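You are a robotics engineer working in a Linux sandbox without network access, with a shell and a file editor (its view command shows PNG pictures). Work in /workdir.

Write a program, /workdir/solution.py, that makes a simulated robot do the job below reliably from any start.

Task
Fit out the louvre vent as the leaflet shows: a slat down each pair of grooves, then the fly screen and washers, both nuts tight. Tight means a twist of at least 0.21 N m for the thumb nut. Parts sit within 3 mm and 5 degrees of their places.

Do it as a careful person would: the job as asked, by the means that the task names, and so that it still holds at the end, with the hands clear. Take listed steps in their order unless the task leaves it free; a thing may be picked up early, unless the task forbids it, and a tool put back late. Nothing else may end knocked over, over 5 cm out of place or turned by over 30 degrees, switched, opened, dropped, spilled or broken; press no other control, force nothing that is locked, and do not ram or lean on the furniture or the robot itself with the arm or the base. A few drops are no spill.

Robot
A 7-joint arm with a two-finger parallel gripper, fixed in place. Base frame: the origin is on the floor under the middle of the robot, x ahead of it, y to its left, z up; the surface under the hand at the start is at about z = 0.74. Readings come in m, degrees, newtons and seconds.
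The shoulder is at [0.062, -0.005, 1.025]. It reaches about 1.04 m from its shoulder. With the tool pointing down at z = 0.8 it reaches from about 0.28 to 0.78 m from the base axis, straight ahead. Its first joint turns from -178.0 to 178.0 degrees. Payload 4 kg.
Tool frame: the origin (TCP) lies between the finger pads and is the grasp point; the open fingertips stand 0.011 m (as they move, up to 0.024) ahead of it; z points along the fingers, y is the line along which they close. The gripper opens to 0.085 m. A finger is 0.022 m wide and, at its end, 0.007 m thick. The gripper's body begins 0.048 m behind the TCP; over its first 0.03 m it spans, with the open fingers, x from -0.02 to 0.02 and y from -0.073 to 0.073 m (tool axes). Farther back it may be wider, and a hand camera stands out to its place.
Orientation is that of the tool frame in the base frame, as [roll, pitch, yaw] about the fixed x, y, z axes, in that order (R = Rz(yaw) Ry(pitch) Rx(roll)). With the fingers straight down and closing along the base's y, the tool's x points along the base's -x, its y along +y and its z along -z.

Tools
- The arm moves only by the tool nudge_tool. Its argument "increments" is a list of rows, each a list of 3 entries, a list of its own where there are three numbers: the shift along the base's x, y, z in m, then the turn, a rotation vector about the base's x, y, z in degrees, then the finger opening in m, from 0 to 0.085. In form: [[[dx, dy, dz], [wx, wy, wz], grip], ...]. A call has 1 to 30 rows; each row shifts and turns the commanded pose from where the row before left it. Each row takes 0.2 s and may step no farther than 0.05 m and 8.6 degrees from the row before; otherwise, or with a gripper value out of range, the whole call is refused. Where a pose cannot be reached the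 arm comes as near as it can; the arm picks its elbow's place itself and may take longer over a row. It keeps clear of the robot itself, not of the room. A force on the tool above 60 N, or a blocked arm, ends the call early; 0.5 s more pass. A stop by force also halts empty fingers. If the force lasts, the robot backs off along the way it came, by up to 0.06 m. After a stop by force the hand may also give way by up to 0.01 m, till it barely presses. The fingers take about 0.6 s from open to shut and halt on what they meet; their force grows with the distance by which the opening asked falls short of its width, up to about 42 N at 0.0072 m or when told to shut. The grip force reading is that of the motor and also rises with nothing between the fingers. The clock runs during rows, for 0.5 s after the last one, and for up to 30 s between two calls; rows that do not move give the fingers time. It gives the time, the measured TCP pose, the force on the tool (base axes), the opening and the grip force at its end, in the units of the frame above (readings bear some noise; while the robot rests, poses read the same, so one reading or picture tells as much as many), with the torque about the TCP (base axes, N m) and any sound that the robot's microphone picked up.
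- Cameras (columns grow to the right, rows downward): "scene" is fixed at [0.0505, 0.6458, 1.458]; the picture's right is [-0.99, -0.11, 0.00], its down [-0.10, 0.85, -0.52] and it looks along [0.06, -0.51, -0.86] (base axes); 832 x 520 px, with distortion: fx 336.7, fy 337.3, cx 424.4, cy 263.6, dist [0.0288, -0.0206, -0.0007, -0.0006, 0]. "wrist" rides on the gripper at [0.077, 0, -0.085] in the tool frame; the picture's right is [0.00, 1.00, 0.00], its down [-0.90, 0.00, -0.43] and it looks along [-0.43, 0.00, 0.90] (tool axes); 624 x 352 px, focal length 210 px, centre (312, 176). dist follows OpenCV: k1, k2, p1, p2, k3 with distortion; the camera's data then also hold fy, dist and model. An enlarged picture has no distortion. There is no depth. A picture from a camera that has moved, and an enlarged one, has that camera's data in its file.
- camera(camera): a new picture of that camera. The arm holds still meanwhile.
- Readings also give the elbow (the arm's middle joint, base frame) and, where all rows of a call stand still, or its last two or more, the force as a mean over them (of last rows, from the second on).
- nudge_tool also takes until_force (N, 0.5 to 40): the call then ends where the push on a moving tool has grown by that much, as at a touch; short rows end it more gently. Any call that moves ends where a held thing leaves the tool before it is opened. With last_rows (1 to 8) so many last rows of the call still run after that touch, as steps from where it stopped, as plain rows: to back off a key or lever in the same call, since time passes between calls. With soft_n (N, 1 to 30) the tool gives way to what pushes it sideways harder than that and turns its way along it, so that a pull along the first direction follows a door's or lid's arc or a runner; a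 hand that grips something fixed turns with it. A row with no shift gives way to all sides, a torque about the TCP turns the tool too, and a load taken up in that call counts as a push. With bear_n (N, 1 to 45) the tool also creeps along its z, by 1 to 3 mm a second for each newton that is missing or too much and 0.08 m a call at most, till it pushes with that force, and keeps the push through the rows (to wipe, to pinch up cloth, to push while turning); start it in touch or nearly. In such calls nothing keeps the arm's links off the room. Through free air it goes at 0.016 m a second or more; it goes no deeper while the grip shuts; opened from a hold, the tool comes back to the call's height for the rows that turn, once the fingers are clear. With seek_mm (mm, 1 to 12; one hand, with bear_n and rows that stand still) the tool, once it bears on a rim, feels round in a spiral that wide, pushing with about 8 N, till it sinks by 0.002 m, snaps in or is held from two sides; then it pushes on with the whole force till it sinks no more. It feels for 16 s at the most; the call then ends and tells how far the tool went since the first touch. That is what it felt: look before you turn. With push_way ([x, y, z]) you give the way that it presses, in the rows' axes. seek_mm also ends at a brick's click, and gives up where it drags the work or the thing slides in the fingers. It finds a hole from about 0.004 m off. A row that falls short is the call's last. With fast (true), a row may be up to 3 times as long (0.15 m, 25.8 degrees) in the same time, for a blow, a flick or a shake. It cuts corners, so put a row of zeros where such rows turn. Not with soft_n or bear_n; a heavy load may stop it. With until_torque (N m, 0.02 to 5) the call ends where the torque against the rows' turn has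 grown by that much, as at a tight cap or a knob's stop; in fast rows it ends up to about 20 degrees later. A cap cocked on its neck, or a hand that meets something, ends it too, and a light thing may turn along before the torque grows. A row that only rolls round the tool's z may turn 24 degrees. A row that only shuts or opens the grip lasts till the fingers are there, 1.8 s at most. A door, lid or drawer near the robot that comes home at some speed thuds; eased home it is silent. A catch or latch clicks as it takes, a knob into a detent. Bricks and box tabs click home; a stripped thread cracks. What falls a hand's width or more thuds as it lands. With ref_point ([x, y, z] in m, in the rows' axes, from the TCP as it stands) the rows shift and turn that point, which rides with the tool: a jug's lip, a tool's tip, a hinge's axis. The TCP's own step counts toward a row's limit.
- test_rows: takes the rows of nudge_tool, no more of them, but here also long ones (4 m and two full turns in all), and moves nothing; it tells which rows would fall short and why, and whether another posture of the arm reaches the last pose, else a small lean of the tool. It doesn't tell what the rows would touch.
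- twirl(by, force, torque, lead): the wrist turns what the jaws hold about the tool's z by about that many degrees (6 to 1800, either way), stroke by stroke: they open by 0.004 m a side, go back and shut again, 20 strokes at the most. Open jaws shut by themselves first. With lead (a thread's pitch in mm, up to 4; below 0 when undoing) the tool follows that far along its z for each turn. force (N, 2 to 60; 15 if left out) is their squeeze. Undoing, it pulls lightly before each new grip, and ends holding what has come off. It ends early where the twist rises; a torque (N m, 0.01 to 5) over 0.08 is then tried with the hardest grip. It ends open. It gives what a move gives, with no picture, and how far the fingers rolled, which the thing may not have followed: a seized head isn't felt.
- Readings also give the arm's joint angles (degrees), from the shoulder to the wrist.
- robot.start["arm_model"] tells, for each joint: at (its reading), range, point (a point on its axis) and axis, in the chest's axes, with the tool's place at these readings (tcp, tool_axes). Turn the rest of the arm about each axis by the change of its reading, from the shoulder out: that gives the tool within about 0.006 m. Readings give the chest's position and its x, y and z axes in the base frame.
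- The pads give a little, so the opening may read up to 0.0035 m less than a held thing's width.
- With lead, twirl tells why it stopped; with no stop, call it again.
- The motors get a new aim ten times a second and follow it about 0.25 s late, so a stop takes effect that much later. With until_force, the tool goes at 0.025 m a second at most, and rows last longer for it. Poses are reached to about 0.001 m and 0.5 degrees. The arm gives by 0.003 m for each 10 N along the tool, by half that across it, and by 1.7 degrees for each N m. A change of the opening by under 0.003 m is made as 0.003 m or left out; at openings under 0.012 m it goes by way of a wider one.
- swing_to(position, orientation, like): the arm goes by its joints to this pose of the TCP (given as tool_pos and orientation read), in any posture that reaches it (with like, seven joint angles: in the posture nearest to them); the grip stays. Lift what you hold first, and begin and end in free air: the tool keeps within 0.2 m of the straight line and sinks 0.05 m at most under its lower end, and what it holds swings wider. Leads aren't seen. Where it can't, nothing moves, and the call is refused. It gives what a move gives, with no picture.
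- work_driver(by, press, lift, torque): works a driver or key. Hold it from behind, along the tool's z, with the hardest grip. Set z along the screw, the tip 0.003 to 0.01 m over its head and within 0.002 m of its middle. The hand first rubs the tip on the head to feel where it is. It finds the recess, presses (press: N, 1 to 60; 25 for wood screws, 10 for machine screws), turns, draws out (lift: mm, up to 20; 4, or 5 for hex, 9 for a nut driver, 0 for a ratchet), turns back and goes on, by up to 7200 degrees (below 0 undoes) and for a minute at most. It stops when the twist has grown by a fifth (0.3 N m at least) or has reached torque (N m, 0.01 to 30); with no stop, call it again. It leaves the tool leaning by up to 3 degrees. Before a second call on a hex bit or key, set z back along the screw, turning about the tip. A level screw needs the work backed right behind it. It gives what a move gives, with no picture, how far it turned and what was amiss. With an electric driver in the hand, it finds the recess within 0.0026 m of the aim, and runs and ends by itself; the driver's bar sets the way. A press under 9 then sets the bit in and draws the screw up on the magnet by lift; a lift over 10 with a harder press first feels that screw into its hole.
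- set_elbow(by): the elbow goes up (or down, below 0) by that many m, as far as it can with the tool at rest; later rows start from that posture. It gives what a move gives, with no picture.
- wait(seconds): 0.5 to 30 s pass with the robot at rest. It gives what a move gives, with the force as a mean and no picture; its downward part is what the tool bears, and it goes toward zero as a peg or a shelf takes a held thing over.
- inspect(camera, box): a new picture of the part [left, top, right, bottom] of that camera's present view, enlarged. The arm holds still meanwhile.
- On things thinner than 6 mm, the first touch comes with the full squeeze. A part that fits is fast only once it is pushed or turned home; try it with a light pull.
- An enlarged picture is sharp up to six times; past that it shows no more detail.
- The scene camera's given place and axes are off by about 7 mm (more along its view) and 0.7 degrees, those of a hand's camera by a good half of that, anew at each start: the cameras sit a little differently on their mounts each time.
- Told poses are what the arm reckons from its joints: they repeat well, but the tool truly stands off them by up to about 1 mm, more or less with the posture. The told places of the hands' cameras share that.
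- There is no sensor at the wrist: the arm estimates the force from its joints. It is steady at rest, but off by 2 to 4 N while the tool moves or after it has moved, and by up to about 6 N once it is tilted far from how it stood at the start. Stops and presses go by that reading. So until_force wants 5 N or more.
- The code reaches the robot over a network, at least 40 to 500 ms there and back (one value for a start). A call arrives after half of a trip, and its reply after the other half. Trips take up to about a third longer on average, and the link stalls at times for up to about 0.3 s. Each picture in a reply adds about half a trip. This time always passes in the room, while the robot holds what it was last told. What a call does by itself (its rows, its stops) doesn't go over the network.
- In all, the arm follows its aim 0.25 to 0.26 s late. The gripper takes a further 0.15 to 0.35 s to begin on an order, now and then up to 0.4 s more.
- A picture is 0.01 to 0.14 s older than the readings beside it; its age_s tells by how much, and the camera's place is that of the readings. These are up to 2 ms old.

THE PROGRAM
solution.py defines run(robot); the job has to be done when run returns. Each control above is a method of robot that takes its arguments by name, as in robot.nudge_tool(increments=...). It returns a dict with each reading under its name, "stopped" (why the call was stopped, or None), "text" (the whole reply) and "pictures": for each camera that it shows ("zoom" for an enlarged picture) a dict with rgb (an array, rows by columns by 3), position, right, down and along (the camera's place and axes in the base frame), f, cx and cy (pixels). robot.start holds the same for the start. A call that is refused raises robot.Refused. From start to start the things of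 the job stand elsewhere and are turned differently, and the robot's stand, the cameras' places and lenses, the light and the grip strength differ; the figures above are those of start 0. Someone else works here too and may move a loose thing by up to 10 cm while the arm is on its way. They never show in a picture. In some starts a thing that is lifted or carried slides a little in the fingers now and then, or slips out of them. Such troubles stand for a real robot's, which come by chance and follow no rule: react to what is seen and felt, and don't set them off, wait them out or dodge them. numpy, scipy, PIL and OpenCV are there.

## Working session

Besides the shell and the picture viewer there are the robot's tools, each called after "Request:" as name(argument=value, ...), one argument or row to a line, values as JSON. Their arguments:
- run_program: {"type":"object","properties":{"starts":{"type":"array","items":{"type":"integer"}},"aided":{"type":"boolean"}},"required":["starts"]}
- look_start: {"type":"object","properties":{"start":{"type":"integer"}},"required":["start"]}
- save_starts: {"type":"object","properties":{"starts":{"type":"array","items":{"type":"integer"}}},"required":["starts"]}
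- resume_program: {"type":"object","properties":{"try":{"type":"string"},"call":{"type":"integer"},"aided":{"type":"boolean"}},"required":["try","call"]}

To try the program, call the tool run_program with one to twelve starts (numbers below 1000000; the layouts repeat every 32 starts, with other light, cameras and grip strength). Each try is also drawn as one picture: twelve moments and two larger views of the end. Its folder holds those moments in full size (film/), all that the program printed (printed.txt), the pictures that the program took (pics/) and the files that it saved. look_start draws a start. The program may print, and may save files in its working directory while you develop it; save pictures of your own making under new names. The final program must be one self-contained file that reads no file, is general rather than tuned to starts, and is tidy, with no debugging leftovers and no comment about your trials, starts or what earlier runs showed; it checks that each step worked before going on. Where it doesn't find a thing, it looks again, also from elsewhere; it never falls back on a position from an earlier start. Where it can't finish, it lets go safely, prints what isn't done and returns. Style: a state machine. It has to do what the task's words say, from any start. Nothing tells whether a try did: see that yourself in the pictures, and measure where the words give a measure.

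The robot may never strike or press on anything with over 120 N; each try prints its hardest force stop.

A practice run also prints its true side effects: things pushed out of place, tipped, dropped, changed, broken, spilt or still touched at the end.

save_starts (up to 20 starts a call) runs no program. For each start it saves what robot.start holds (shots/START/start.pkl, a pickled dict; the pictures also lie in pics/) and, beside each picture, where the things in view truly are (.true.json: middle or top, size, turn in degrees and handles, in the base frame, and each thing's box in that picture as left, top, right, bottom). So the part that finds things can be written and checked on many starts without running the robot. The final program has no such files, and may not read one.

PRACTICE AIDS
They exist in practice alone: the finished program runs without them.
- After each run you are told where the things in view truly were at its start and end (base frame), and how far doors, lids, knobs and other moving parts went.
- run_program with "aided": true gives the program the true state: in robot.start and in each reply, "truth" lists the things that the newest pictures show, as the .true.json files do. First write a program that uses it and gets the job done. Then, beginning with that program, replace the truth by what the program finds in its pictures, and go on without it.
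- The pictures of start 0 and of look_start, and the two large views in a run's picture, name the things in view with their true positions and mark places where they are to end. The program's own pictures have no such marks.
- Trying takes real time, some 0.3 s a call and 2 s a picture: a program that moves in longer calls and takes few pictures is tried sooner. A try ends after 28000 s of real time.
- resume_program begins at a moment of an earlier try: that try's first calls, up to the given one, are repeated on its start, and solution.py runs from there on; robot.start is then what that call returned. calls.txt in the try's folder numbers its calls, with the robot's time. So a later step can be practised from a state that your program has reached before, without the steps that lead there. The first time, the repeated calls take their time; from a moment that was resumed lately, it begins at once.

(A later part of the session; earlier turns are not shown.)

View /workdir/v2.png

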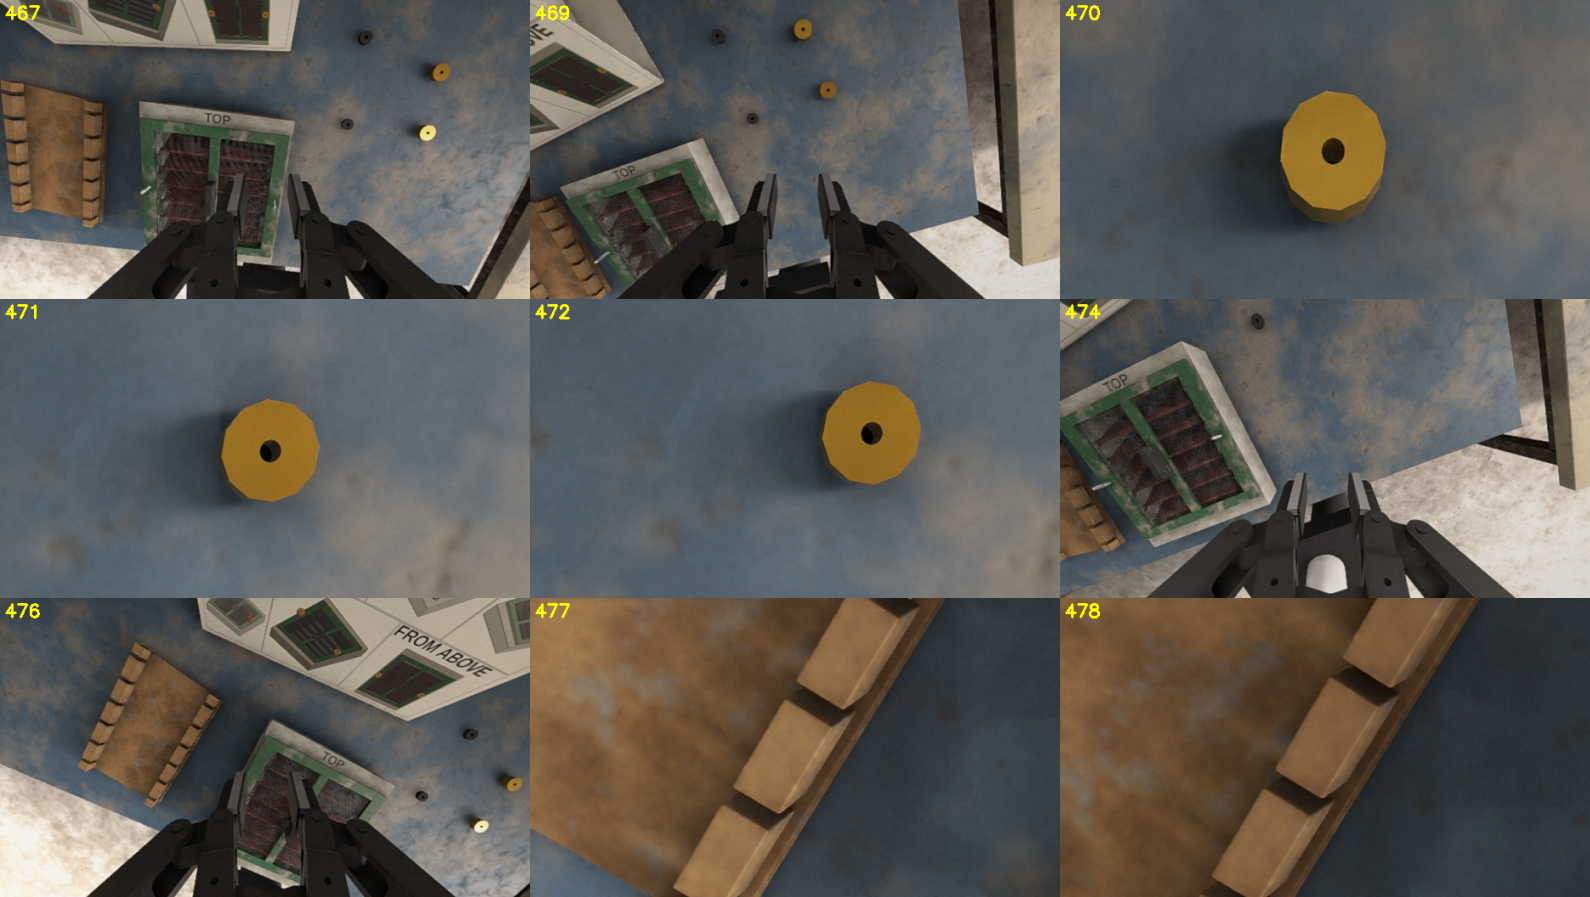

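```bash
cd /workdir; md5sum solution.py final_037.py; ls; cat src/20_see.py
```

```text
8ced358bb4748975cbe9d160c51498e7  solution.py
8ced358bb4748975cbe9d160c51498e7  final_037.py
build.py
collect.py
dropcfg.py
ds.py
e1.py
e2.py
e_a.py
ed.py
ends.pkl
exp_torque.py
fin.py
final_037.py
geo0.py
held.py
k0_-0.5.npy
k0_0.npy
kin0.py
kin1.py
lay.py
layouts.py
lg.py
lib0.py
m1.py
m2.py
m3.py
m_scene0.png
m_scene1.png
m_scene2.png
m_scene3.png
m_wrist0.png
m_wrist1.png
m_wrist2.png
m_wrist3.png
mont.py
mounts.pkl
oldstray.py
pics
rec.py
replay.py
rings.pkl
runs
shim.py
shots
slides.py
solution.py
src
src_011
src_014
src_015
src_023
src_025
src_027
src_031
src_032
src_035
src_037
start0
stops.py
summ.py
t0.py
t1.py
t10.py
t11.py
t12.py
t13.py
t14.py
t15.py
t16.py
t17.py
t18.py
t19.py
t2.py
t20.py
t21.py
t22.py
t23.py
t24.py
t25.py
t26.py
t27.py
t28.py
t29.py
t3.py
t30.py
t31.py
t32.py
t33.py
t34.py
t35.py
t36.py
t37.py
t38.py
t39.py
t4.py
t40.py
t41.py
t42.py
t43.py
t44.py
t45.py
t46.py
t47.py
t5.py
t6.py
t7.py
t8.py
t9.py
v1.png
v2.png
v3.png
# ---------------------------------------------------------------- seeing

BRIGHT = (0.6, 0.3, 0.1)
DARK = (-0.2, -0.3, -0.5)
RED = (1.0, -0.9, 0.0)
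GREEN = (-0.5, 1.0, -0.3)
YELLOW = (0.9, 0.4, -0.7)
ANY = (0.0, 0.0, 0.0)


class View:
    """A picture of the wrist camera, with what it takes to measure in it."""

    def __init__(self, picture, mount, gap, blur=0.7, seat=CAMERA):
        axes = np.transpose([picture["right"], picture["down"], picture["along"]])
        self.told = Pose(picture["position"], Rotation.from_matrix(axes).as_matrix())
        self.camera = self.told.adjusted(mount)
        self.tool = self.told * seat.inverse()
        self.f = picture["f"]
        self.centre = np.array([picture["cx"], picture["cy"]]) - 0.5
        self.rgb = cv2.GaussianBlur(np.asarray(picture["rgb"], np.float32), (0, 0), blur)
        self.size = np.array(self.rgb.shape[1::-1])
        self.free = np.zeros(self.rgb.shape[:2], np.float32)
        self.free[3:-3, 3:-3] = 1
        for box in finger_boxes(gap):
            self.cover(self.tool.out(corners(box, 0.002)))
        self.level = 20 + float(np.median(self.rgb[self.free > 0])) if self.free.any() else 100.0

    def silhouette(self, points):
        """A mask of the pixels that a convex thing takes up."""
        outline = np.round(4 * np.clip(self.project(points), -7000, 7000)).astype(np.int32)
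        return cv2.fillConvexPoly(np.zeros(self.free.shape, np.uint8), cv2.convexHull(outline), 1, shift=2)

    def cover(self, points):
        """Marks what lies behind a convex thing as not seen."""
        self.free[self.silhouette(points) > 0] = 0

    def project(self, points, camera=None):
        seen = (camera or self.camera).into(points)
        return self.f * seen[..., :2] / np.maximum(seen[..., 2:], 0.005) + self.centre

    def depth(self, points):
        return self.camera.into(points)[..., 2]

    def colours(self, points):
        """The colour at each point, and whether the point is in sight."""
        pixels = self.project(points)
        return sample(self.rgb, pixels), (sample(self.free, pixels) > 0.99) & (self.depth(points) > 0.02)


def redness(rgb):
    return np.log(rgb + 8) @ np.float32([1, -2, 1])


def sample(image, pixels):
    """An image's values at any array of (column, row) places."""
    flat = np.clip(pixels, -9, 9000).astype(np.float32).reshape(-1, pixels.shape[-2], 2)
    values = cv2.remap(image, flat, None, cv2.INTER_LINEAR)
    return values.reshape(pixels.shape[:-1] + image.shape[2:])


class Outline:
    """Points on a thing's edges. Each has the way along its edge (the thing lies to the left),
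    the colour by which the thing stands out there, and the side face that drops (or rises) from it."""

    def __init__(self, points, ways, colour, drop=(0, 0, 0)):
        self.points = np.array(points, float)
        self.ways, self.colour, self.drop = (np.broadcast_to(np.array(a, float), self.points.shape)
                                             for a in (ways, colour, drop))

    def __add__(self, other):
        return Outline(*(np.vstack([getattr(self, a), getattr(other, a)])
                         for a in ("points", "ways", "colour", "drop")))

    @staticmethod
    def line(a, b, colour, drop=0.0, step=0.004, margin=0.003):
        a, b = (np.r_[p, 0.0][:3] for p in (a, b))
        length = np.linalg.norm(b - a)
        spots = np.linspace(margin, length - margin, max(2, round(length / step)))
        return Outline(a + np.outer(spots, unit(b - a)), unit(b - a), colour, (0, 0, -drop))

    @staticmethod
    def rectangle(half, colour, drop=0.0, centre=(0, 0), hole=False):
        ring = np.array([[-1, -1], [1, -1], [1, 1], [-1, 1]]) * half + centre
        ring = ring[::-1] if hole else ring
        sides = [Outline.line(ring[i - 1], ring[i], colour, drop) for i in range(4)]
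        return sum(sides[1:], sides[0])

    @staticmethod
    def circle(radius, colour, drop=0.0, centre=(0, 0, 0), hole=False, sides=48):
        """A circle, or with few sides a polygon that has a side square to the x axis."""
        angles = np.radians(np.arange(48) * 7.5 + 3.75 * (sides < 48))
        facing = np.round(angles * sides / (2 * np.pi)) * 2 * np.pi / sides
        out, normal = (np.c_[np.cos(a), np.sin(a), 0 * a] for a in (angles, facing))
        out *= radius * np.cos(np.pi / sides) / np.cos(angles - facing)[:, None]
        return Outline(out + centre, np.cross(UP, normal) * (-1 if hole else 1), colour, (0, 0, -drop))


def plan_grid(centre, height, half, cell):
    steps = cell * np.arange(-int(half / cell), int(half / cell) + 1)
    x, y = np.meshgrid(centre[0] + steps, centre[1] + steps)
    return np.dstack([x, y, np.full_like(x, height)])


def search(views, outline, centre, reach, yaws=(0,), cell=0.004, count=1):
    """The best places for an outline that lies level, at the height of `centre` and within reach
    of it: (score up to 1, pose), best first."""
    rim = int(np.linalg.norm(outline.points, axis=1).max() / cell) + 2
    plane = plan_grid(centre, centre[2], reach + rim * cell, cell)
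    slopes, seen = np.zeros((2,) + plane.shape[:2], np.float32), np.zeros(plane.shape[:2], np.float32)
    for view in views:
        rgb, visible = view.colours(plane)
        shade = cv2.GaussianBlur(rgb @ np.float32(outline.colour[0]) / view.level, (0, 0), 0.8)
        slope = np.array(np.gradient(shade)[::-1])
        visible = cv2.erode(visible.astype(np.float32), np.ones((5, 5)))
        slopes += visible * slope / (np.hypot(*slope) + 0.03)
        seen += visible
    layers = [*(slopes / np.maximum(seen, 1)), (seen == 0).astype(np.float32)]
    best, best_yaw = np.zeros(seen.shape), np.zeros(seen.shape)
    for yaw in yaws:
        spots = np.round(outline.points @ turn("z", yaw).T / cell).astype(int) + rim
        weights = (np.cross(UP, outline.ways) @ turn("z", yaw).T + UP) / len(spots)
        sums = []
        for layer, weight in zip(layers, weights.T):
            kernel = np.zeros((2 * rim + 1,) * 2, np.float32)
            np.add.at(kernel, (spots[:, 1], spots[:, 0]), weight)
            sums.append(cv2.filter2D(layer, -1, kernel, borderType=cv2.BORDER_CONSTANT))
        score = (sums[0] + sums[1]) / np.sqrt(np.maximum(1 - sums[2], 0.4))
        best_yaw[score > best] = yaw
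        best = np.maximum(best, score)
    best[np.linalg.norm(plane - centre, axis=2) > reach] = 0
    peaks = np.flatnonzero((best == cv2.dilate(best, np.ones((7, 7)))) & (best > 0.1))
    peaks = peaks[np.argsort(-best.flat[peaks])][:count]
    return [(best.flat[i], Pose.flat(*plane.reshape(-1, 3)[i], best_yaw.flat[i])) for i in peaks]


def find_edges(view, camera, outline, pose, reach):
    """Looks across each point of an outline for its edge, up to `reach` mm or a few pixels away.
    Gives the points in sight, those with an edge, the edges' pixels and the ways across them."""
    points = pose.out(outline.points)
    pixels = view.project(points, camera)
    along = unit(view.project(points + 1e-4 * outline.ways @ pose.R.T, camera) - pixels + 1e-12)
    inward = np.c_[along[:, 1], -along[:, 0]]
    flank = np.sum((pixels - view.project(points + outline.drop @ pose.R.T, camera)) * inward, 1)
    depth = camera.into(points)[:, 2]
    radius = np.clip(reach * 1e-3 * view.f / np.maximum(depth, 0.05), 2.5, 60)[:, None]
    offsets = np.arange(-np.ceil(radius.max()) - 4, np.ceil(radius.max()) + 4.1, 0.5)
    lines = pixels[:, None] + offsets[:, None] * inward[:, None]
    clear = sample(view.free, lines) > 0.99
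    rgb = sum(sample(view.rgb, lines + side * along[:, None]) for side in (-1.2, 0, 1.2))
    change = np.gradient(rgb, axis=1) * (4 / 3 / view.level)
    rise = np.einsum("nkc,nc->nk", change, outline.colour)
    either = (flank > 4) | ~outline.colour.any(1)       # a lit side face may outshine the top
    rise[either] = 0.6 * np.linalg.norm(change[either], axis=2)
    trend = np.minimum(np.roll(rise, 6, 1), np.roll(rise, -6, 1))
    rise = (rise - np.maximum(trend, 0)) * clear
    peak = np.argmax(rise * np.exp(-(offsets / radius) ** 2) * (abs(offsets) <= radius), 1)
    strength = rise[np.arange(len(rise)), peak]
    weight = np.clip(rise - 0.5 * strength[:, None], 0, None) * (abs(offsets - offsets[peak, None]) <= 2)
    offset = (weight @ offsets) / (weight.sum(1) + 1e-9)
    distinct = np.where(outline.drop[:, 2] > 0, flank < -4, (flank < 0.4) | (flank > 4))
    in_sight = distinct & (depth > 0.02) & clear[:, abs(offsets) <= 3].all(1)
    return in_sight, in_sight & (strength > 0.03), pixels + offset[:, None] * inward, inward


class Fit:
    """An outline laid onto pictures. `loose` tells how far the pose may be off (mm, degrees, in
    its own axes). With `mount`, the camera's true place on the hand is fitted too, starting from that.
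    `support` is the share of the points in sight that found their edge, `count` their number."""

    MOUNT_LOOSE = np.array([4.0, 4.0, 4.0, 0.5, 0.5, 0.5])

    def __init__(self, views, outline, pose, loose, reach, mount=None):
        loose = np.r_[loose, self.MOUNT_LOOSE * (mount is not None)]
        free = np.flatnonzero(loose)
        x = np.r_[np.zeros(6), np.zeros(6) if mount is None else mount]

        def cameras(x):
            return [view.camera if mount is None else view.told.adjusted(x[6:]) for view in views]

        def misses(x):
            points = pose.adjusted(x).out(outline.points)
            return np.concatenate([np.sum((view.project(points, camera) - edge) * inward, 1)[found]
                                   for view, camera, (_, found, edge, inward) in zip(views, cameras(x), edges)])

        scale = max(view.f / max(view.depth(pose.p), 0.1) for view in views) * 1e-3
        for span in reach * np.array([1, 0.7, 0.45, 0.25, 0.12, 0.06]):
            edges = [find_edges(view, camera, outline, pose.adjusted(x), span)
                     for view, camera in zip(views, cameras(x))]
            for _ in range(4):
                miss = misses(x)
                slope = np.array([misses(x + 0.01 * np.eye(12)[i]) - miss for i in free]).T * 100 * loose[free]
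                weight = 1 / (1 + (miss / max(0.4, span * scale / 4)) ** 2)
                known = slope.T @ (slope * weight[:, None]) + np.eye(len(free))
                x[free] -= loose[free] * np.linalg.solve(known, slope.T @ (weight * miss) + x[free] / loose[free])
        self.pose, self.mount = pose.adjusted(x), x[6:]
        self.count = int(np.sum(abs(misses(x)) < max(1.0, 0.25 * scale)))
        self.in_sight = sum(in_sight.sum() for in_sight, *_ in edges)
        self.support = self.count / max(1, self.in_sight)
        self.doubt = np.zeros(12)
        self.doubt[free] = loose[free] * np.sqrt(np.diag(np.linalg.inv(known)))
        note("fit", x[:6], "sup", self.support, self.count, "doubt", self.doubt[:6], fit=(views, outline, self.pose))  #dev


def best_fit(views, outline, poses, loose, reach):
    """The fit that finds most edges, of those begun at several poses."""
    return max((Fit(views, outline, pose, loose, reach) for pose in poses), key=lambda fit: fit.count)
```

```bash
cd /workdir; cat src/25_things.py; cat fin.py
```

```text
# ---------------------------------------------------------------- the things' outlines

def vent_outline():
    """The top face: its rim, its opening and the grooves' mouths."""
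    u, v = VENT_INNER
    edges = [((u, v), (u, -v)), ((-u, -v), (-u, v))]
    left = []
    for start, end in zip(GROOVE_U + 0.0073, np.r_[GROOVE_U[1:] - 0.0073, u]):
        left += [((start - 0.008, GROOVE_END), (start, GROOVE_END)), ((start, GROOVE_END), (start, v)),
                 ((start, v), (end, v))]
    edges += left + [((b[0], -b[1]), (a[0], -a[1])) for a, b in left]
    return sum((Outline.line(a, b, BRIGHT, VENT_HEIGHT) for a, b in edges),
               Outline.rectangle(VENT_OUTER, BRIGHT, VENT_HEIGHT))


def screen_outline():
    outline = Outline.rectangle((SCREEN_HALF,) * 2, GREEN, SCREEN_THICK)
    for side in (1, -1):
        outline += Outline.rectangle((0.107, 0.0475), GREEN, SCREEN_THICK, (0, side * 0.0555), hole=True)
    return outline


def slat_outline(drop=0.0):
    """The slat's upper edge face; x runs along the slat and z up its width."""
    x, y = SLAT_HALF, SLAT_THICK / 2
    outline = Outline.line((-x, -y), (x, -y), RED, drop) + Outline.line((x, y), (-x, y), RED, drop)
    for side in (1, -1):
        outline += Outline.line((side * x, -side * y), (side * x, side * y), RED, drop, 0.0006, 0.0015)
    return outline


def leaflet_outline():
    """The leaflet's lower edge, along y, and the foot of its sides."""
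    rise = 0.10 * np.array([np.sin(np.radians(LEAFLET_LEAN)), 0, np.cos(np.radians(LEAFLET_LEAN))])
    left, right = np.array([0, LEAFLET_HALF, 0]), np.array([0, -LEAFLET_HALF, 0])
    return (Outline.line(left, right, BRIGHT) + Outline.line(right, right + rise, BRIGHT)
            + Outline.line(left + rise, left, BRIGHT))


VENT, SCREEN, SLAT, LEAFLET = vent_outline(), screen_outline(), slat_outline(), leaflet_outline()
SLAT_ON_RED = Outline(SLAT.points, SLAT.ways, ANY)         # with another slat behind it
SLAT_ASLANT = slat_outline(SLAT_WIDE)          # for views that also show its faces
SLAT_BROW = Outline.line((0.09, SLAT_THICK / 2), (-0.09, SLAT_THICK / 2), RED)     # shows against the dark when seated
STUD_TIP = Outline.circle(0.002, ANY)
LEVEL = (10, 10, 0, 0, 0, 4)                   # a thing that lies level may be off in plan only
VENT_RIM = Outline.rectangle(VENT_OUTER, BRIGHT, VENT_HEIGHT)
SCREEN_HOLES = (Outline.circle(0.00375, BRIGHT, centre=(0, STUD_V[0], 0), hole=True)
                + Outline.circle(0.00375, BRIGHT, centre=(0, STUD_V[1], 0), hole=True))


class Ring:
    """A kind of part that goes onto a stud. Its pose is that of the middle of its top face."""

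    def __init__(self, name, radius, sides, hole, head, boss, colour, squeeze, rest):
        self.name, self.radius = name, radius
        self.head = head                       # the height of the part that is gripped
        self.height = head + boss[1]           # with the boss under it
        self.pitch = 360 / sides               # it looks the same when turned by this
        self.squeeze = squeeze                 # the opening asked of the jaws
        self.rest = rest                       # its top over the vent, when it has been set on the stud
        self.opening = 2 * radius + 0.014
        self.disc = Outline.circle(radius - 0.0002, colour)
        rim = (Outline.circle(radius, ANY, head, sides=sides)
               + Outline.circle(radius, ANY, -head, -head * UP, sides=sides))
        self.outline = rim + Outline.circle(hole, ANY, hole=True)
        self.faces = [(self.outline, self.height, Pose([0, 0, 0]))]     # each with its height and the ring's pose in it
        if boss[1]:
            under = (rim + Outline.circle(boss[0], ANY, boss[1], boss[1] * UP)
                     + Outline.circle(hole, ANY, 0, boss[1] * UP, True))
            self.faces.append((under, head, Pose(-head * UP, turn("x", 180))))
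        self.box = np.array([[-radius, -radius, -self.height], [radius, radius, 0]])
        self.body = np.vstack([self.disc.points, self.disc.points - head * UP, [[0, 0, 0]]])

    def turns(self, pose):
        """The poses from which a fit finds how the sides stand."""
        return [pose * Pose.flat(0, 0, 0, yaw) for yaw in (0, -10, 10)[:1 + 2 * (self.pitch > 10)]]

    def resting(self, view, point, floor, sink):
        """The pose of a ring that shows at a point, either way up or on its rim, on a floor
        whose height is known to `sink` mm; or None."""
        ray, fits = point - view.camera.p, []

        def at(height):
            return point + ray * (floor + height - point[2]) / ray[2]

        for outline, height, ring in self.faces:
            starts = [(pose, (5, 5, sink, 0, 0, self.pitch // 10 * 3)) for pose in self.turns(Pose(at(height)))]
            starts += [(Pose(at(self.radius), turn("ZY", [yaw, 90])) * Pose(self.head / 2 * UP), (sink, 5, 5, 15, 0, 0))
                       for yaw in bearing(-ray) + np.arange(-75, 76, 30)]
            fits += [(Fit([view], outline, pose, loose, 6), ring) for pose, loose in starts]
        # a face that is seen edge-on would fit any line
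        fits = [(fit, ring) for fit, ring in fits if fit.pose.R[:, 2] @ unit(ray) < -0.15]
        fit, ring = max(fits, key=lambda found: found[0].count * found[0].support)
        note("ring", self.name, fit.support, fit.count, (fit.pose * ring).p, (fit.pose * ring).R[:, 2])  #dev
        face = view.colours(fit.pose.out(0.8 * self.disc.points))[0].mean(1)
        smooth = np.median(abs(np.diff(face))) < 0.035 * view.level     # mesh has edges all over
        return fit.pose * ring if smooth and fit.support > 0.65 and fit.count > 40 else None


WASHER = Ring("washer", 0.011, 48, 0.0035, 0.008, (0, 0), DARK, squeeze=0.018, rest=0.016)
WASHER_TOP = WASHER.disc + Outline.circle(0.0035, DARK)     # its hole tells it from its shadow
NUT = Ring("nut", 0.015, 12, 0.0033, 0.011, (0.009, 0.005), YELLOW, squeeze=0.0, rest=0.038)
NUT_HOME = 0.032                               # the nut's top over the vent, when run down
NUT_TORQUE = 0.3                               # N m; the job asks for 0.21
NUT_SPARE = 0.4                                # tried after that, as far as the fingers hold
"""pictures of a try of the final build, by call number"""
import glob,os,json,cv2,numpy as np
def pics(tag):
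    d='/workdir/runs/'+tag
    fs=sorted(glob.glob(d+'/pics/*.png'),key=lambda f:int(os.path.basename(f).split('_')[0]))
    return fs,[l.split() for l in open(d+'/calls.txt')]
def by_call(tag):
    fs,calls=pics(tag)
    return dict(zip([int(c[0]) for c in calls if c[-1] in('camera','inspect')],fs[2:]))
```

```bash
cd /workdir; grep -n "washers and nuts" src/60_job.py; awk '/washers and nuts/{f=1} f{print; n++} n>210{exit}' src/60_job.py
```

```text
25:        self.rings = {}                        # washers and nuts that lie about: name -> (kind, pose)
654:    # -- washers and nuts
657:        """Notes the washers and nuts that lie at the height of a spot, to `sink` mm, and within reach of it."""
        self.rings = {}                        # washers and nuts that lie about: name -> (kind, pose)
        self.seated = 0                        # slats in their grooves, counted from the near side
        self.screen_on = False
        self.washers_on, self.nuts_on, self.nuts_tight = [False] * 2, [False] * 2, [False] * 2
        self.fitting = None                    # the state that fits the thing in the hand
        self.checking = None                   # the state that checks the thing last let go
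        self.taken_at = None                   # the tool's pose where that thing was picked up
        self.plan = None                       # how the present slat is handled
        self.held_true = False                 # whether it lies in the fingers as reckoned
        self.end = None                        # how far off its end last showed
        self.squarings = 0                     # how often it has been levelled on the vent
        self.proud, self.pressed = None, False  # how far it is from home, and whether it was pushed after
        self.along = 0.0                       # how far along their length slats are set off in the grooves
        self.kind, self.stud = WASHER, 0       # the ring that is next, and its stud
        self.heading = 0.0                     # how the hand is turned when it fits that ring
        self.put = None                        # the tool's pose that sets a toppled ring down
        self.nut_height = None                 # of the last nut's top over the vent
        self.setbacks = 0

    def undone(self):
        steps = {f"slat {i + 1}": i < self.seated for i in range(SLATS)}
        steps["fly screen"] = self.screen_on
        for i, side in enumerate(("left", "right")):
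            steps.update({f"{side} washer": self.washers_on[i], f"{side} nut": self.nuts_on[i],
                          f"tightening the {side} nut": self.nuts_tight[i]})
        return [step for step, done in steps.items() if not done]

    def choose_step(self):
        if self.arm.load:
            return self.fitting
        if self.checking:
            return self.checking
        if self.seated < SLATS:
            return self.choose_slat if self.slats_known else self.find_slats
        if not self.screen_on:
            return self.take_screen if self.screen else self.find_screen
        if not all(self.washers_on + self.nuts_on) and self.nuts_on == self.nuts_tight:
            self.kind = NUT if all(self.washers_on) else WASHER
            return self.take_ring if any(kind is self.kind for kind, _ in self.rings.values()) else self.find_rings
        return self.finish if all(self.nuts_tight) else self.tighten_nut

    def step_done(self):
        self.setbacks, self.checking = 0, None
        self.set_vent(self.vent)
        return self.choose_step

    def picked_up(self, fitting, lift):
        self.fitting, self.taken_at = fitting, self.arm.pose
        if not self.arm.step(lift, stride=0.015, until_force=20):
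            raise Setback("the part did not come up")
        return fitting

    # -- setbacks and the end

    def after_setback(self, trouble):
        print("setback:", trouble)
        note("SETBACK", str(trouble))  #dev
        self.setbacks += 1
        return self.recover if self.setbacks <= TRIES else self.give_up

    def back_off(self):
        arm = self.arm
        if not arm.load and arm.grip < arm.gap - 0.001:
            arm.jaws(min(arm.gap + 0.01, 0.085))
        arm.step(0.03 * (arm.held.R[:, 2] if arm.load else UP))
        arm.step(UP * max(0.0, self.bench.table + SAFE_HEIGHT + 0.06 - arm.pose.p[2]), stride=0.02)

    def set_down(self):
        """Lowers what is held till it rests on something, and lets it go."""
        arm = self.arm
        arm.step(UP * (self.taken_at.p[2] - arm.pose.p[2]), until_force=8)
        arm.release(arm.gap + 0.008)
        self.back_off()

    def put_back(self):
        """Sets down what is held where it was picked up."""
        self.arm.travel(self.taken_at.shifted(SAFE_HEIGHT * UP), self.taken_at)
        self.set_down()

    def recover(self):
        """Backs off, and forgets where things were: they may have been moved or dropped.
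        A part of the screen's kit that keeps failing is put back, to be gripped anew."""
        self.back_off()
        if self.arm.load and self.seated == SLATS and self.setbacks % 2 == 0:
            self.put_back()
        self.slats_known, self.screen, self.rings = False, None, {}
        return self.find_vent if self.calibrated else self.survey

    def give_up(self):
        for let_go in (self.put_back, self.set_down):
            try:
                self.back_off()
                if self.arm.load:
                    let_go()
            except Exception as trouble:
                print("setback:", trouble)
        print("not done:", ", ".join(self.undone()))

    def finish(self):
        self.back_off()
        self.arm.step(0.08 * UP, stride=0.02)
        self.arm.look()  #dev
        print("done: six slats, the fly screen and both washers are in place, and both nuts are tight")

    # -- finding the vent

    def set_vent(self, pose):
        self.vent = pose
        self.bench.put("vent", pose, VENT_BODY)
        for groove in range(self.seated):
            self.bench.put(f"slat seated {groove}", in_groove(pose, groove, 1, SLAT_SEATED), SLAT_BODY)
        if self.screen_on:
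            self.bench.put("screen", pose.shifted(SCREEN_THICK * UP), SCREEN_BODY)
        for stud in (0, 1):
            if self.washers_on[stud]:
                kind = NUT if self.nuts_on[stud] else WASHER
                self.bench.put(f"stud {stud}", on_stud(pose, stud, kind.rest), kind.body)

    def spot_vent(self, view, near, reach, yaws):
        """The vent's pose, one way round or the other, if its rim shows near a place."""
        for _, pose in search([view], VENT_RIM if self.screen_on else VENT, near, reach, yaws, count=3):
            fit = Fit([view], VENT_RIM, pose, (10, 10, 0.5 if self.calibrated else 10, 0, 0, 4), 10)
            if (fit.support > 0.6 and fit.count > (100 if self.calibrated else 140)
                    and abs(fit.pose.p[2] - near[2]) < 0.03):
                return fit.pose
        return None

    def survey(self):
        arm = self.arm
        arm.grip = LOOK_GAP
        arm.step(UP * max(0.0, TABLE_Z + 0.38 - arm.pose.p[2]), stride=0.03)
        for azimuth in (10, -35, 55, -80, 100):
            spot = np.r_[arm.kin.shoulder[:2], TABLE_Z + VENT_HEIGHT] + 0.42 * along_bearing(azimuth)
            self.overviews = [arm.look_at(spot, 0.42, azimuth + 90)]
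            vent = self.spot_vent(self.overviews[0], spot, 0.4, range(-90, 90, 2))
            if vent:
                self.set_vent(Pose.flat(*vent.p, azimuth + wrap(vent.yaw - azimuth, 180)))
                return self.calibrate
        raise Setback("the vent is not to be seen")

    def find_vent(self):
        arm = self.arm
        for distance, turned in ((0.36, 0), (0.42, 60), (0.42, -60)):
            arm.look_at(self.vent.p, distance, self.vent.yaw + turned)
            vent = self.spot_vent(self.look_past_load(), self.vent.p, 0.16, self.vent.yaw + np.arange(-50, 51, 2))
            if vent:
                self.set_vent(vent)
                return self.choose_step
        raise Setback("the vent is not to be seen")

    def find_leaflet(self, views):
        behind = self.vent.out([0.25, 0, -VENT_HEIGHT])
        found = search(views, LEAFLET, behind, 0.2, self.vent.yaw + np.arange(-30, 31, 2), count=3)
        fit = found and best_fit(views, LEAFLET, [pose for _, pose in found], LEVEL, 8)
        if fit and fit.support > 0.5:
            self.leaflet = fit.pose
            self.bench.put("leaflet", fit.pose, LEAFLET_BODY)

    def calibrate(self):
        """Views of the vent from several sides tell how the camera sits on the hand."""
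        arm, views = self.arm, self.overviews
        views.append(arm.look_at(self.vent.out([0.08, 0, 0]), 0.42, self.vent.yaw))
        self.find_leaflet(views[-1:])
        outward = arm.kin.azimuth(self.vent.p)
        for heading, tilt, aside in [(-80, 30, 0), (-80, 5, 0), (-45, -15, 0), (-30, 0, -0.16), (0, -20, 0),
                                     (0, 25, 0), (30, 0, 0.16), (45, -15, 0), (80, 10, 0)]:
            pose = arm.view_from(self.vent.out([0, aside, 0]), 0.28, outward + heading, tilt)
            if arm.can_stand(pose):
                arm.travel(pose)
                views.append(arm.look())
        fit = Fit(views, VENT_RIM, self.vent, (10, 10, 10, 0, 0, 4), 14, arm.mount)
        fit = Fit(views, VENT, self.facing_top(views, fit), (10, 10, 10, 0, 0, 4), 3, fit.mount)
        note("mount", fit.mount, "vent", fit.pose.p, fit.pose.yaw, len(views))  #dev
        if fit.support < 0.8 or len(views) < 5:
            raise Setback("the views of the vent do not agree")
        arm.mount = fit.mount
        arm.find_seat()
        for view in views:
            view.camera = view.told.adjusted(arm.mount)
        self.bench.table = fit.pose.p[2] - VENT_HEIGHT
        self.set_vent(fit.pose)
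        self.find_leaflet(views)
        self.calibrated = True
        return self.step_done

    @staticmethod
    def facing_top(views, fit):
        """Of the vent's two ways round, the one whose grooves fall on the dark lines in its walls."""
        grooves = np.array([in_groove(Pose([0, 0, 0]), groove, side, depth).out([VENT_INNER[1], 0, -SLAT_WIDE])
                            for groove in range(SLATS) for side in (1, -1) for depth in (0.02, 0.03, 0.04)])

        def brightness(vent):
            shades = []
            for view in views:
                view.camera = view.told.adjusted(fit.mount)
                rgb, seen = view.colours(vent.out(grooves))
                facing = (vent.into(view.camera.p)[1] - grooves[:, 1]) * -np.sign(grooves[:, 1]) > 0.08
                shades += list(rgb[seen & facing].mean(1) / view.level)
            note("groove shade", np.mean(shades))  #dev
            return np.mean(shades)

        return min((fit.pose * Pose.flat(0, 0, 0, yaw) for yaw in (0, 180)), key=brightness)

    def look_past_load(self):
        arm = self.arm
        through_mesh = arm.load and arm.load[1] is SCREEN_BOX
        view = arm.look(blur=1.6 if through_mesh else 0.7)
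        for box in SCREEN_BARS if through_mesh else [arm.load[1]] if arm.load else []:
            view.cover(arm.held.out(corners(box, 0.002)))
        return view
```

```bash
cd /workdir; sed -n 1,140p src/60_job.py; cat runs/037_start131/printed.txt | head -40; sed -n 460,500p runs/037_start131/calls.txt
```

```text
# ---------------------------------------------------------------- the job

LOOK_GAP = 0.02
SAFE_HEIGHT = 0.10                             # over the table; nothing of the kit stands taller
SEARCH_PATTERN = np.array([[0, 0]] + [along_bearing(a)[:2] for a in (0, 180, 60, 240, 120, 300)])
TRIES = 8                                      # setbacks in a row before the job is given up


def slid(pose):
    """Where a held thing may be, if it has slid down in the fingers."""
    return [pose.shifted(-drop * UP) for drop in (0, 0.003, 0.006, 0.009)]


class Job:
    """The state machine. Each state is a method that returns the next state, or raises a Setback."""

    def __init__(self, robot):
        self.arm = Arm(robot)
        self.bench = self.arm.bench
        self.calibrated = False
        self.overviews = []                    # the first pictures of the bench
        self.vent = self.leaflet = self.rack = self.screen = None
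        self.racked, self.strays = {}, {}      # slats that stand in the rack, or have fallen: name -> pose
        self.slats_known = False               # whether none of them may have moved since they were seen
        self.rings = {}                        # washers and nuts that lie about: name -> (kind, pose)
        self.seated = 0                        # slats in their grooves, counted from the near side
        self.screen_on = False
        self.washers_on, self.nuts_on, self.nuts_tight = [False] * 2, [False] * 2, [False] * 2
        self.fitting = None                    # the state that fits the thing in the hand
        self.checking = None                   # the state that checks the thing last let go
        self.taken_at = None                   # the tool's pose where that thing was picked up
        self.plan = None                       # how the present slat is handled
        self.held_true = False                 # whether it lies in the fingers as reckoned
        self.end = None                        # how far off its end last showed
        self.squarings = 0                     # how often it has been levelled on the vent
        self.proud, self.pressed = None, False  # how far it is from home, and whether it was pushed after
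        self.along = 0.0                       # how far along their length slats are set off in the grooves
        self.kind, self.stud = WASHER, 0       # the ring that is next, and its stud
        self.heading = 0.0                     # how the hand is turned when it fits that ring
        self.put = None                        # the tool's pose that sets a toppled ring down
        self.nut_height = None                 # of the last nut's top over the vent
        self.setbacks = 0

    def undone(self):
        steps = {f"slat {i + 1}": i < self.seated for i in range(SLATS)}
        steps["fly screen"] = self.screen_on
        for i, side in enumerate(("left", "right")):
            steps.update({f"{side} washer": self.washers_on[i], f"{side} nut": self.nuts_on[i],
                          f"tightening the {side} nut": self.nuts_tight[i]})
        return [step for step, done in steps.items() if not done]

    def choose_step(self):
        if self.arm.load:
            return self.fitting
        if self.checking:
            return self.checking
        if self.seated < SLATS:
            return self.choose_slat if self.slats_known else self.find_slats
        if not self.screen_on:
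            return self.take_screen if self.screen else self.find_screen
        if not all(self.washers_on + self.nuts_on) and self.nuts_on == self.nuts_tight:
            self.kind = NUT if all(self.washers_on) else WASHER
            return self.take_ring if any(kind is self.kind for kind, _ in self.rings.values()) else self.find_rings
        return self.finish if all(self.nuts_tight) else self.tighten_nut

    def step_done(self):
        self.setbacks, self.checking = 0, None
        self.set_vent(self.vent)
        return self.choose_step

    def picked_up(self, fitting, lift):
        self.fitting, self.taken_at = fitting, self.arm.pose
        if not self.arm.step(lift, stride=0.015, until_force=20):
            raise Setback("the part did not come up")
        return fitting

    # -- setbacks and the end

    def after_setback(self, trouble):
        print("setback:", trouble)
        note("SETBACK", str(trouble))  #dev
        self.setbacks += 1
        return self.recover if self.setbacks <= TRIES else self.give_up

    def back_off(self):
        arm = self.arm
        if not arm.load and arm.grip < arm.gap - 0.001:
            arm.jaws(min(arm.gap + 0.01, 0.085))
        arm.step(0.03 * (arm.held.R[:, 2] if arm.load else UP))
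        arm.step(UP * max(0.0, self.bench.table + SAFE_HEIGHT + 0.06 - arm.pose.p[2]), stride=0.02)

    def set_down(self):
        """Lowers what is held till it rests on something, and lets it go."""
        arm = self.arm
        arm.step(UP * (self.taken_at.p[2] - arm.pose.p[2]), until_force=8)
        arm.release(arm.gap + 0.008)
        self.back_off()

    def put_back(self):
        """Sets down what is held where it was picked up."""
        self.arm.travel(self.taken_at.shifted(SAFE_HEIGHT * UP), self.taken_at)
        self.set_down()

    def recover(self):
        """Backs off, and forgets where things were: they may have been moved or dropped.
        A part of the screen's kit that keeps failing is put back, to be gripped anew."""
        self.back_off()
        if self.arm.load and self.seated == SLATS and self.setbacks % 2 == 0:
            self.put_back()
        self.slats_known, self.screen, self.rings = False, None, {}
        return self.find_vent if self.calibrated else self.survey

    def give_up(self):
        for let_go in (self.put_back, self.set_down):
            try:
                self.back_off()
                if self.arm.load:
                    let_go()
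            except Exception as trouble:
                print("setback:", trouble)
        print("not done:", ", ".join(self.undone()))

    def finish(self):
        self.back_off()
        self.arm.step(0.08 * UP, stride=0.02)
        self.arm.look()  #dev
        print("done: six slats, the fly screen and both washers are in place, and both nuts are tight")

    # -- finding the vent

    def set_vent(self, pose):
        self.vent = pose
        self.bench.put("vent", pose, VENT_BODY)
        for groove in range(self.seated):
            self.bench.put(f"slat seated {groove}", in_groove(pose, groove, 1, SLAT_SEATED), SLAT_BODY)
        if self.screen_on:
            self.bench.put("screen", pose.shifted(SCREEN_THICK * UP), SCREEN_BODY)
        for stud in (0, 1):
            if self.washers_on[stud]:
                kind = NUT if self.nuts_on[stud] else WASHER
setback: no washer is to be seen
setback: no washer is to be seen
setback: no washer is to be seen
setback: no washer is to be seen
setback: no washer is to be seen
setback: no washer is to be seen
setback: no washer is to be seen
setback: no washer is to be seen
setback: no washer is to be seen
not done: left washer, left nut, tightening the left nut, right washer, right nut, tightening the right nut
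460 927.8 s nudge_tool
461 929.6 s nudge_tool
462 931.4 s nudge_tool
463 932.8 s nudge_tool
464 935.2 s nudge_tool
465 935.6 s camera
466 938.4 s swing_to
467 938.8 s camera
468 941.7 s swing_to
469 942.1 s camera
470 942.8 s inspect
471 943.8 s inspect
472 945.1 s inspect
473 948.0 s swing_to
474 948.5 s camera
475 952.6 s swing_to
476 953.1 s camera
477 953.9 s inspect
478 955.0 s inspect
479 955.9 s inspect
480 957.0 s inspect
481 958.3 s inspect
482 959.2 s inspect
483 960.0 s inspect
484 960.8 s inspect
485 961.7 s inspect
486 965.3 s swing_to
487 966.7 s swing_to
488 967.2 s camera
489 971.6 s swing_to
490 973.2 s swing_to
491 973.6 s camera
492 974.4 s inspect
493 975.4 s inspect
494 976.6 s inspect
495 977.6 s inspect
496 978.7 s inspect
497 982.6 s swing_to
498 986.2 s swing_to
499 986.8 s camera
500 987.5 s inspect
```

```bash
cd /workdir; sed -n 650,900p src/60_job.py
```

```text
            raise Setback("the screen does not lie flat on the vent")
        self.screen_on = True
        return self.step_done

    # -- washers and nuts

    def spot_rings(self, view, spot, reach, sink):
        """Notes the washers and nuts that lie at the height of a spot, to `sink` mm, and within reach of it."""
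        known = [on_stud(self.vent, stud, 0) for stud in (0, 1) if self.washers_on[stud]]
        for kind, outline, cell in ((NUT, NUT.disc, 0.002), (WASHER, WASHER_TOP, 0.0015), (WASHER, WASHER.disc, 0.002)):
            for score, pose in search([view], outline, spot + kind.height * UP, reach, cell=cell, count=4):
                others = known + [ring for _, ring in self.rings.values()]
                if score > 0.47 and all(np.linalg.norm((pose.p - other.p)[:2]) > 0.02 for other in others):
                    ring = kind.resting(self.arm.zoom(pose.p), pose.p, spot[2], sink)
                    if ring:
                        name = f"ring {len(self.rings)}"
                        self.rings[name] = (kind, ring)
                        self.bench.put(name, ring, kind.body)

    def find_rings(self):
        """Looks over the table and then, for one that may have fallen there, over the screen."""
        arm = self.arm
        missing = self.washers_on.count(False) + self.nuts_on.count(False)
        self.rings = {}
        self.bench.remove("ring")
        for u, v in [(0.17, -0.08), (0.15, -0.33), (-0.02, -0.3), (0.17, 0.15), (0.3, -0.35), (0, 0.3), (-0.1, -0.5)]:
            if len(self.rings) < missing:
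                spot = self.vent.out([u, v, -VENT_HEIGHT])
                self.spot_rings(self.hide_known(arm.look_at(spot, 0.36)), spot, 0.25, 0)
        if len(self.rings) < missing:
            arm.look_at(self.vent.p, 0.28, self.vent.yaw)
            for spot in self.vent.out([[u, 0, SCREEN_THICK / 2] for u in (-0.08, 0, 0.08)]):
                view = arm.zoom(spot, 2.7)
                high, low = (cv2.morphologyEx(view.rgb, way, np.ones((9, 9)))
                             for way in (cv2.MORPH_CLOSE, cv2.MORPH_OPEN))
                view.rgb = high + 5 * (high - low)     # the mesh turns bright, and what is smooth stays as it is
                self.spot_rings(view, spot, 0.15, 3)
        if not any(kind is self.kind for kind, _ in self.rings.values()):
            raise Setback(f"no {self.kind.name} is to be seen")
        return self.choose_step

    def next_ring(self):
        rings = [(name, ring) for name, (kind, ring) in self.rings.items() if kind is self.kind]
        return min(rings, key=lambda named: named[1].R[2, 2] < 0.9)

    def right_ring(self):
        """Turns a ring that stands on its rim or lies upside down, and lets it settle."""
        arm, kind = self.arm, self.kind
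        name, ring = self.next_ring()
        take, self.put = plan_righting(arm, self.vent, kind, name, ring)
        arm.jaws(kind.opening)
        arm.travel(take.shifted(0.06 * UP), take)
        if not (arm.move(take, stride=0.006, until_force=10) and arm.settle(take, 0.0006)):
            raise Setback(f"the fingers met something over the {kind.name}")
        self.grip_ring(name, ring)
        return self.picked_up(self.set_ring_down, 0.05 * UP)

    def set_ring_down(self):
        arm = self.arm
        arm.travel(self.put.shifted(0.05 * UP), self.put)
        arm.move(self.put, until_force=10)
        arm.release(self.kind.opening)
        return self.after_setback(f"the {self.kind.name} had toppled, and has been turned")

    def grip_ring(self, name, ring):
        arm, kind = self.arm, self.kind
        arm.jaws(kind.squeeze)
        note("gripped", arm.gap)  #dev
        if abs(arm.gap - 2 * kind.radius) > 0.0035:
            raise Setback(f"the fingers did not close on the {kind.name}")
        arm.hold(ring, kind.box)
        self.bench.remove(name)
        del self.rings[name]

    def take_ring(self):
        arm, kind = self.arm, self.kind
        self.stud = (self.nuts_on if kind is NUT else self.washers_on).index(False)
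        name, ring = self.next_ring()
        if ring.R[2, 2] < 0.9:
            return self.right_ring
        ring, grip, self.heading = plan_ring(arm, self.vent, kind, name, ring, self.stud)
        note("plan", kind.name, ring.yaw, grip.p, self.heading)  #dev
        arm.travel((ring * grip).shifted(0.09 * UP), ring * grip)
        arm.jaws(kind.opening)
        for rise, reach in ((0.02, 6), (0, 3), (None, 3)):
            view, on_table = arm.zoom(ring.p, 5), ring.p[2] < self.vent.p[2]
            fit = Fit([self.hide_known(view) if on_table else view], kind.outline, ring,
                      (4, 4, 0.5 if on_table else 2, 0, 0, kind.pitch // 10), reach)
            if fit.in_sight > 25:              # else the vent hides it from here
                if fit.support < 0.6:
                    raise Setback(f"the {kind.name} is not where it was")
                ring = fit.pose
            if rise is not None and not arm.move((ring * grip).shifted(rise * UP), until_force=8):
                raise Setback(f"the fingers met something over the {kind.name}")
            if rise == 0:
                arm.settle(ring * grip, 0.0005)
        self.grip_ring(name, ring)
        return self.picked_up(self.fit_ring, 0.09 * UP)

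    def ring_in_hand(self):
        arm, kind = self.arm, self.kind
        fit = best_fit([arm.zoom(arm.held.p, 5)], kind.outline, slid(arm.held), (1, 1, 2, 0, 4, kind.pitch // 10), 2)
        if fit.support < 0.6:
            raise Setback(f"the {kind.name} does not show in the hand")
        note("ring moved", (arm.held.inverse() * fit.pose).p * 1e3, rotvec((arm.held.inverse() * fit.pose).R), fit.support)  #dev
        arm.hold(fit.pose)

    def measure_stud(self, stud):
        self.measure_vent()
        tip = on_stud(self.vent, stud, STUD_HEIGHT)
        fit = Fit([self.arm.zoom(tip.p)], STUD_TIP, tip, (1.5, 1.5, 0, 0, 0, 0), 1.2)
        if fit.support > 0.7 and fit.count > 30:
            self.set_vent(self.vent.shifted(fit.pose.p - tip.p))

    def fit_ring(self):
        arm, kind, stud = self.arm, self.kind, self.stud
        tip = STUD_HEIGHT + kind.height

        def hand(height, off=(0, 0)):
            return arm.carrying(on_stud(self.vent, stud, height, self.heading) * Pose([*off, 0]))

        arm.travel(hand(tip + 0.035), hand(kind.rest))
        for off in SEARCH_PATTERN * 0.0012:
            self.ring_in_hand()
            self.measure_stud(stud)
            arm.move(hand(tip + 0.003, off), until_force=10)
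            arm.settle(hand(tip + 0.003, off), point=arm.load[0].p)
            arm.move(hand(tip - 0.007, off), stride=0.003, until_force=6)
            note("enter", off, (on_stud(self.vent, stud, tip, self.heading).inverse() * arm.held).p * 1e3, arm.force)  #dev
            if self.vent.into(arm.held.p)[2] < tip - 0.005:
                break
            arm.move(hand(tip + 0.035, off))
        else:
            raise Setback(f"the {kind.name} does not go onto its stud")
        arm.move(hand(kind.rest, off), until_force=6)
        note("down", (on_stud(self.vent, stud, kind.rest, self.heading).inverse() * arm.held).p * 1e3, arm.force)  #dev
        arm.release(kind.opening)
        arm.step(0.04 * UP)
        return self.check_ring

    def ring_height(self, kind, stud, expected):
        """How high over the vent the top of a ring is that sits on a stud, or None if it does not."""
        place = on_stud(self.vent, stud, expected, self.arm.pose.yaw)
        starts = [pose.shifted(rise * UP) for pose in kind.turns(place) for rise in (0, 0.004, -0.004)]
        fit = best_fit([self.arm.zoom(place.p)], kind.outline, starts, (0.7, 0.7, 4, 0, 2, kind.pitch // 10 * 3), 3)
        note("ring height", kind.name, place.into(fit.pose.p) * 1e3, fit.support)  #dev
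        on_axis = fit.support > 0.6 and np.linalg.norm(place.into(fit.pose.p)[:2]) < 0.003
        return self.vent.into(fit.pose.p)[2] if on_axis else None

    def check_ring(self):
        kind = self.kind
        height = self.ring_height(kind, self.stud, kind.rest)
        if height is None:
            raise Setback(f"the {kind.name} is not on its stud")
        (self.nuts_on if kind is NUT else self.washers_on)[self.stud] = True
        self.nut_height = height
        return self.step_done

    def tighten_nut(self):
        arm = self.arm
        stud = next(i for i in (0, 1) if self.nuts_on[i] and not self.nuts_tight[i])

        def hand(height):
            return on_stud(self.vent, stud, height, self.vent.yaw - 90 * np.sign(STUD_V[stud])) * ring_grip(NUT, 0)

        arm.travel(hand(NUT.rest + 0.045), hand(NUT_HOME))
        arm.jaws(NUT.opening)
        if not (arm.move(hand(self.nut_height), until_force=8) and arm.settle(hand(self.nut_height))):
            raise Setback("the fingers met something over the nut")
        for _ in range(5):
            arm.read(arm.robot.twirl(by=1800, lead=1.0, torque=NUT_TORQUE))
            note("twirl", hand(NUT_HOME).into(arm.pose.p) * 1e3)  #dev
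            if arm.stopped:
                break
        tight = "torque asked" in (arm.stopped or "")
        for _ in range(2 if tight else 0):
            arm.read(arm.robot.twirl(by=30, lead=1.0, torque=NUT_SPARE))
        arm.jaws(NUT.opening)
        arm.step(0.04 * UP)
        self.nut_height = self.ring_height(NUT, stud, NUT_HOME + 0.001)
        self.nuts_on[stud] = self.nut_height is not None
        if not (self.nuts_on[stud] and tight and self.nut_height < NUT_HOME + 0.002):
            raise Setback("the nut is not yet down and tight")
        self.nuts_tight[stud] = True
        return self.step_done


def run(robot):
    job = Job(robot)
    state = job.survey
    while state:
        note("STATE", state.__name__)  #dev
        try:
            state = state()
        except Exception as trouble:           # a Setback, a refused call, or a picture that cannot be measured
            note("TB", traceback.format_exc()) if not isinstance(trouble, (Setback, robot.Refused)) else None  #dev
            state = job.after_setback(trouble)
            state = dev_hook(job, state, trouble)  #dev
```

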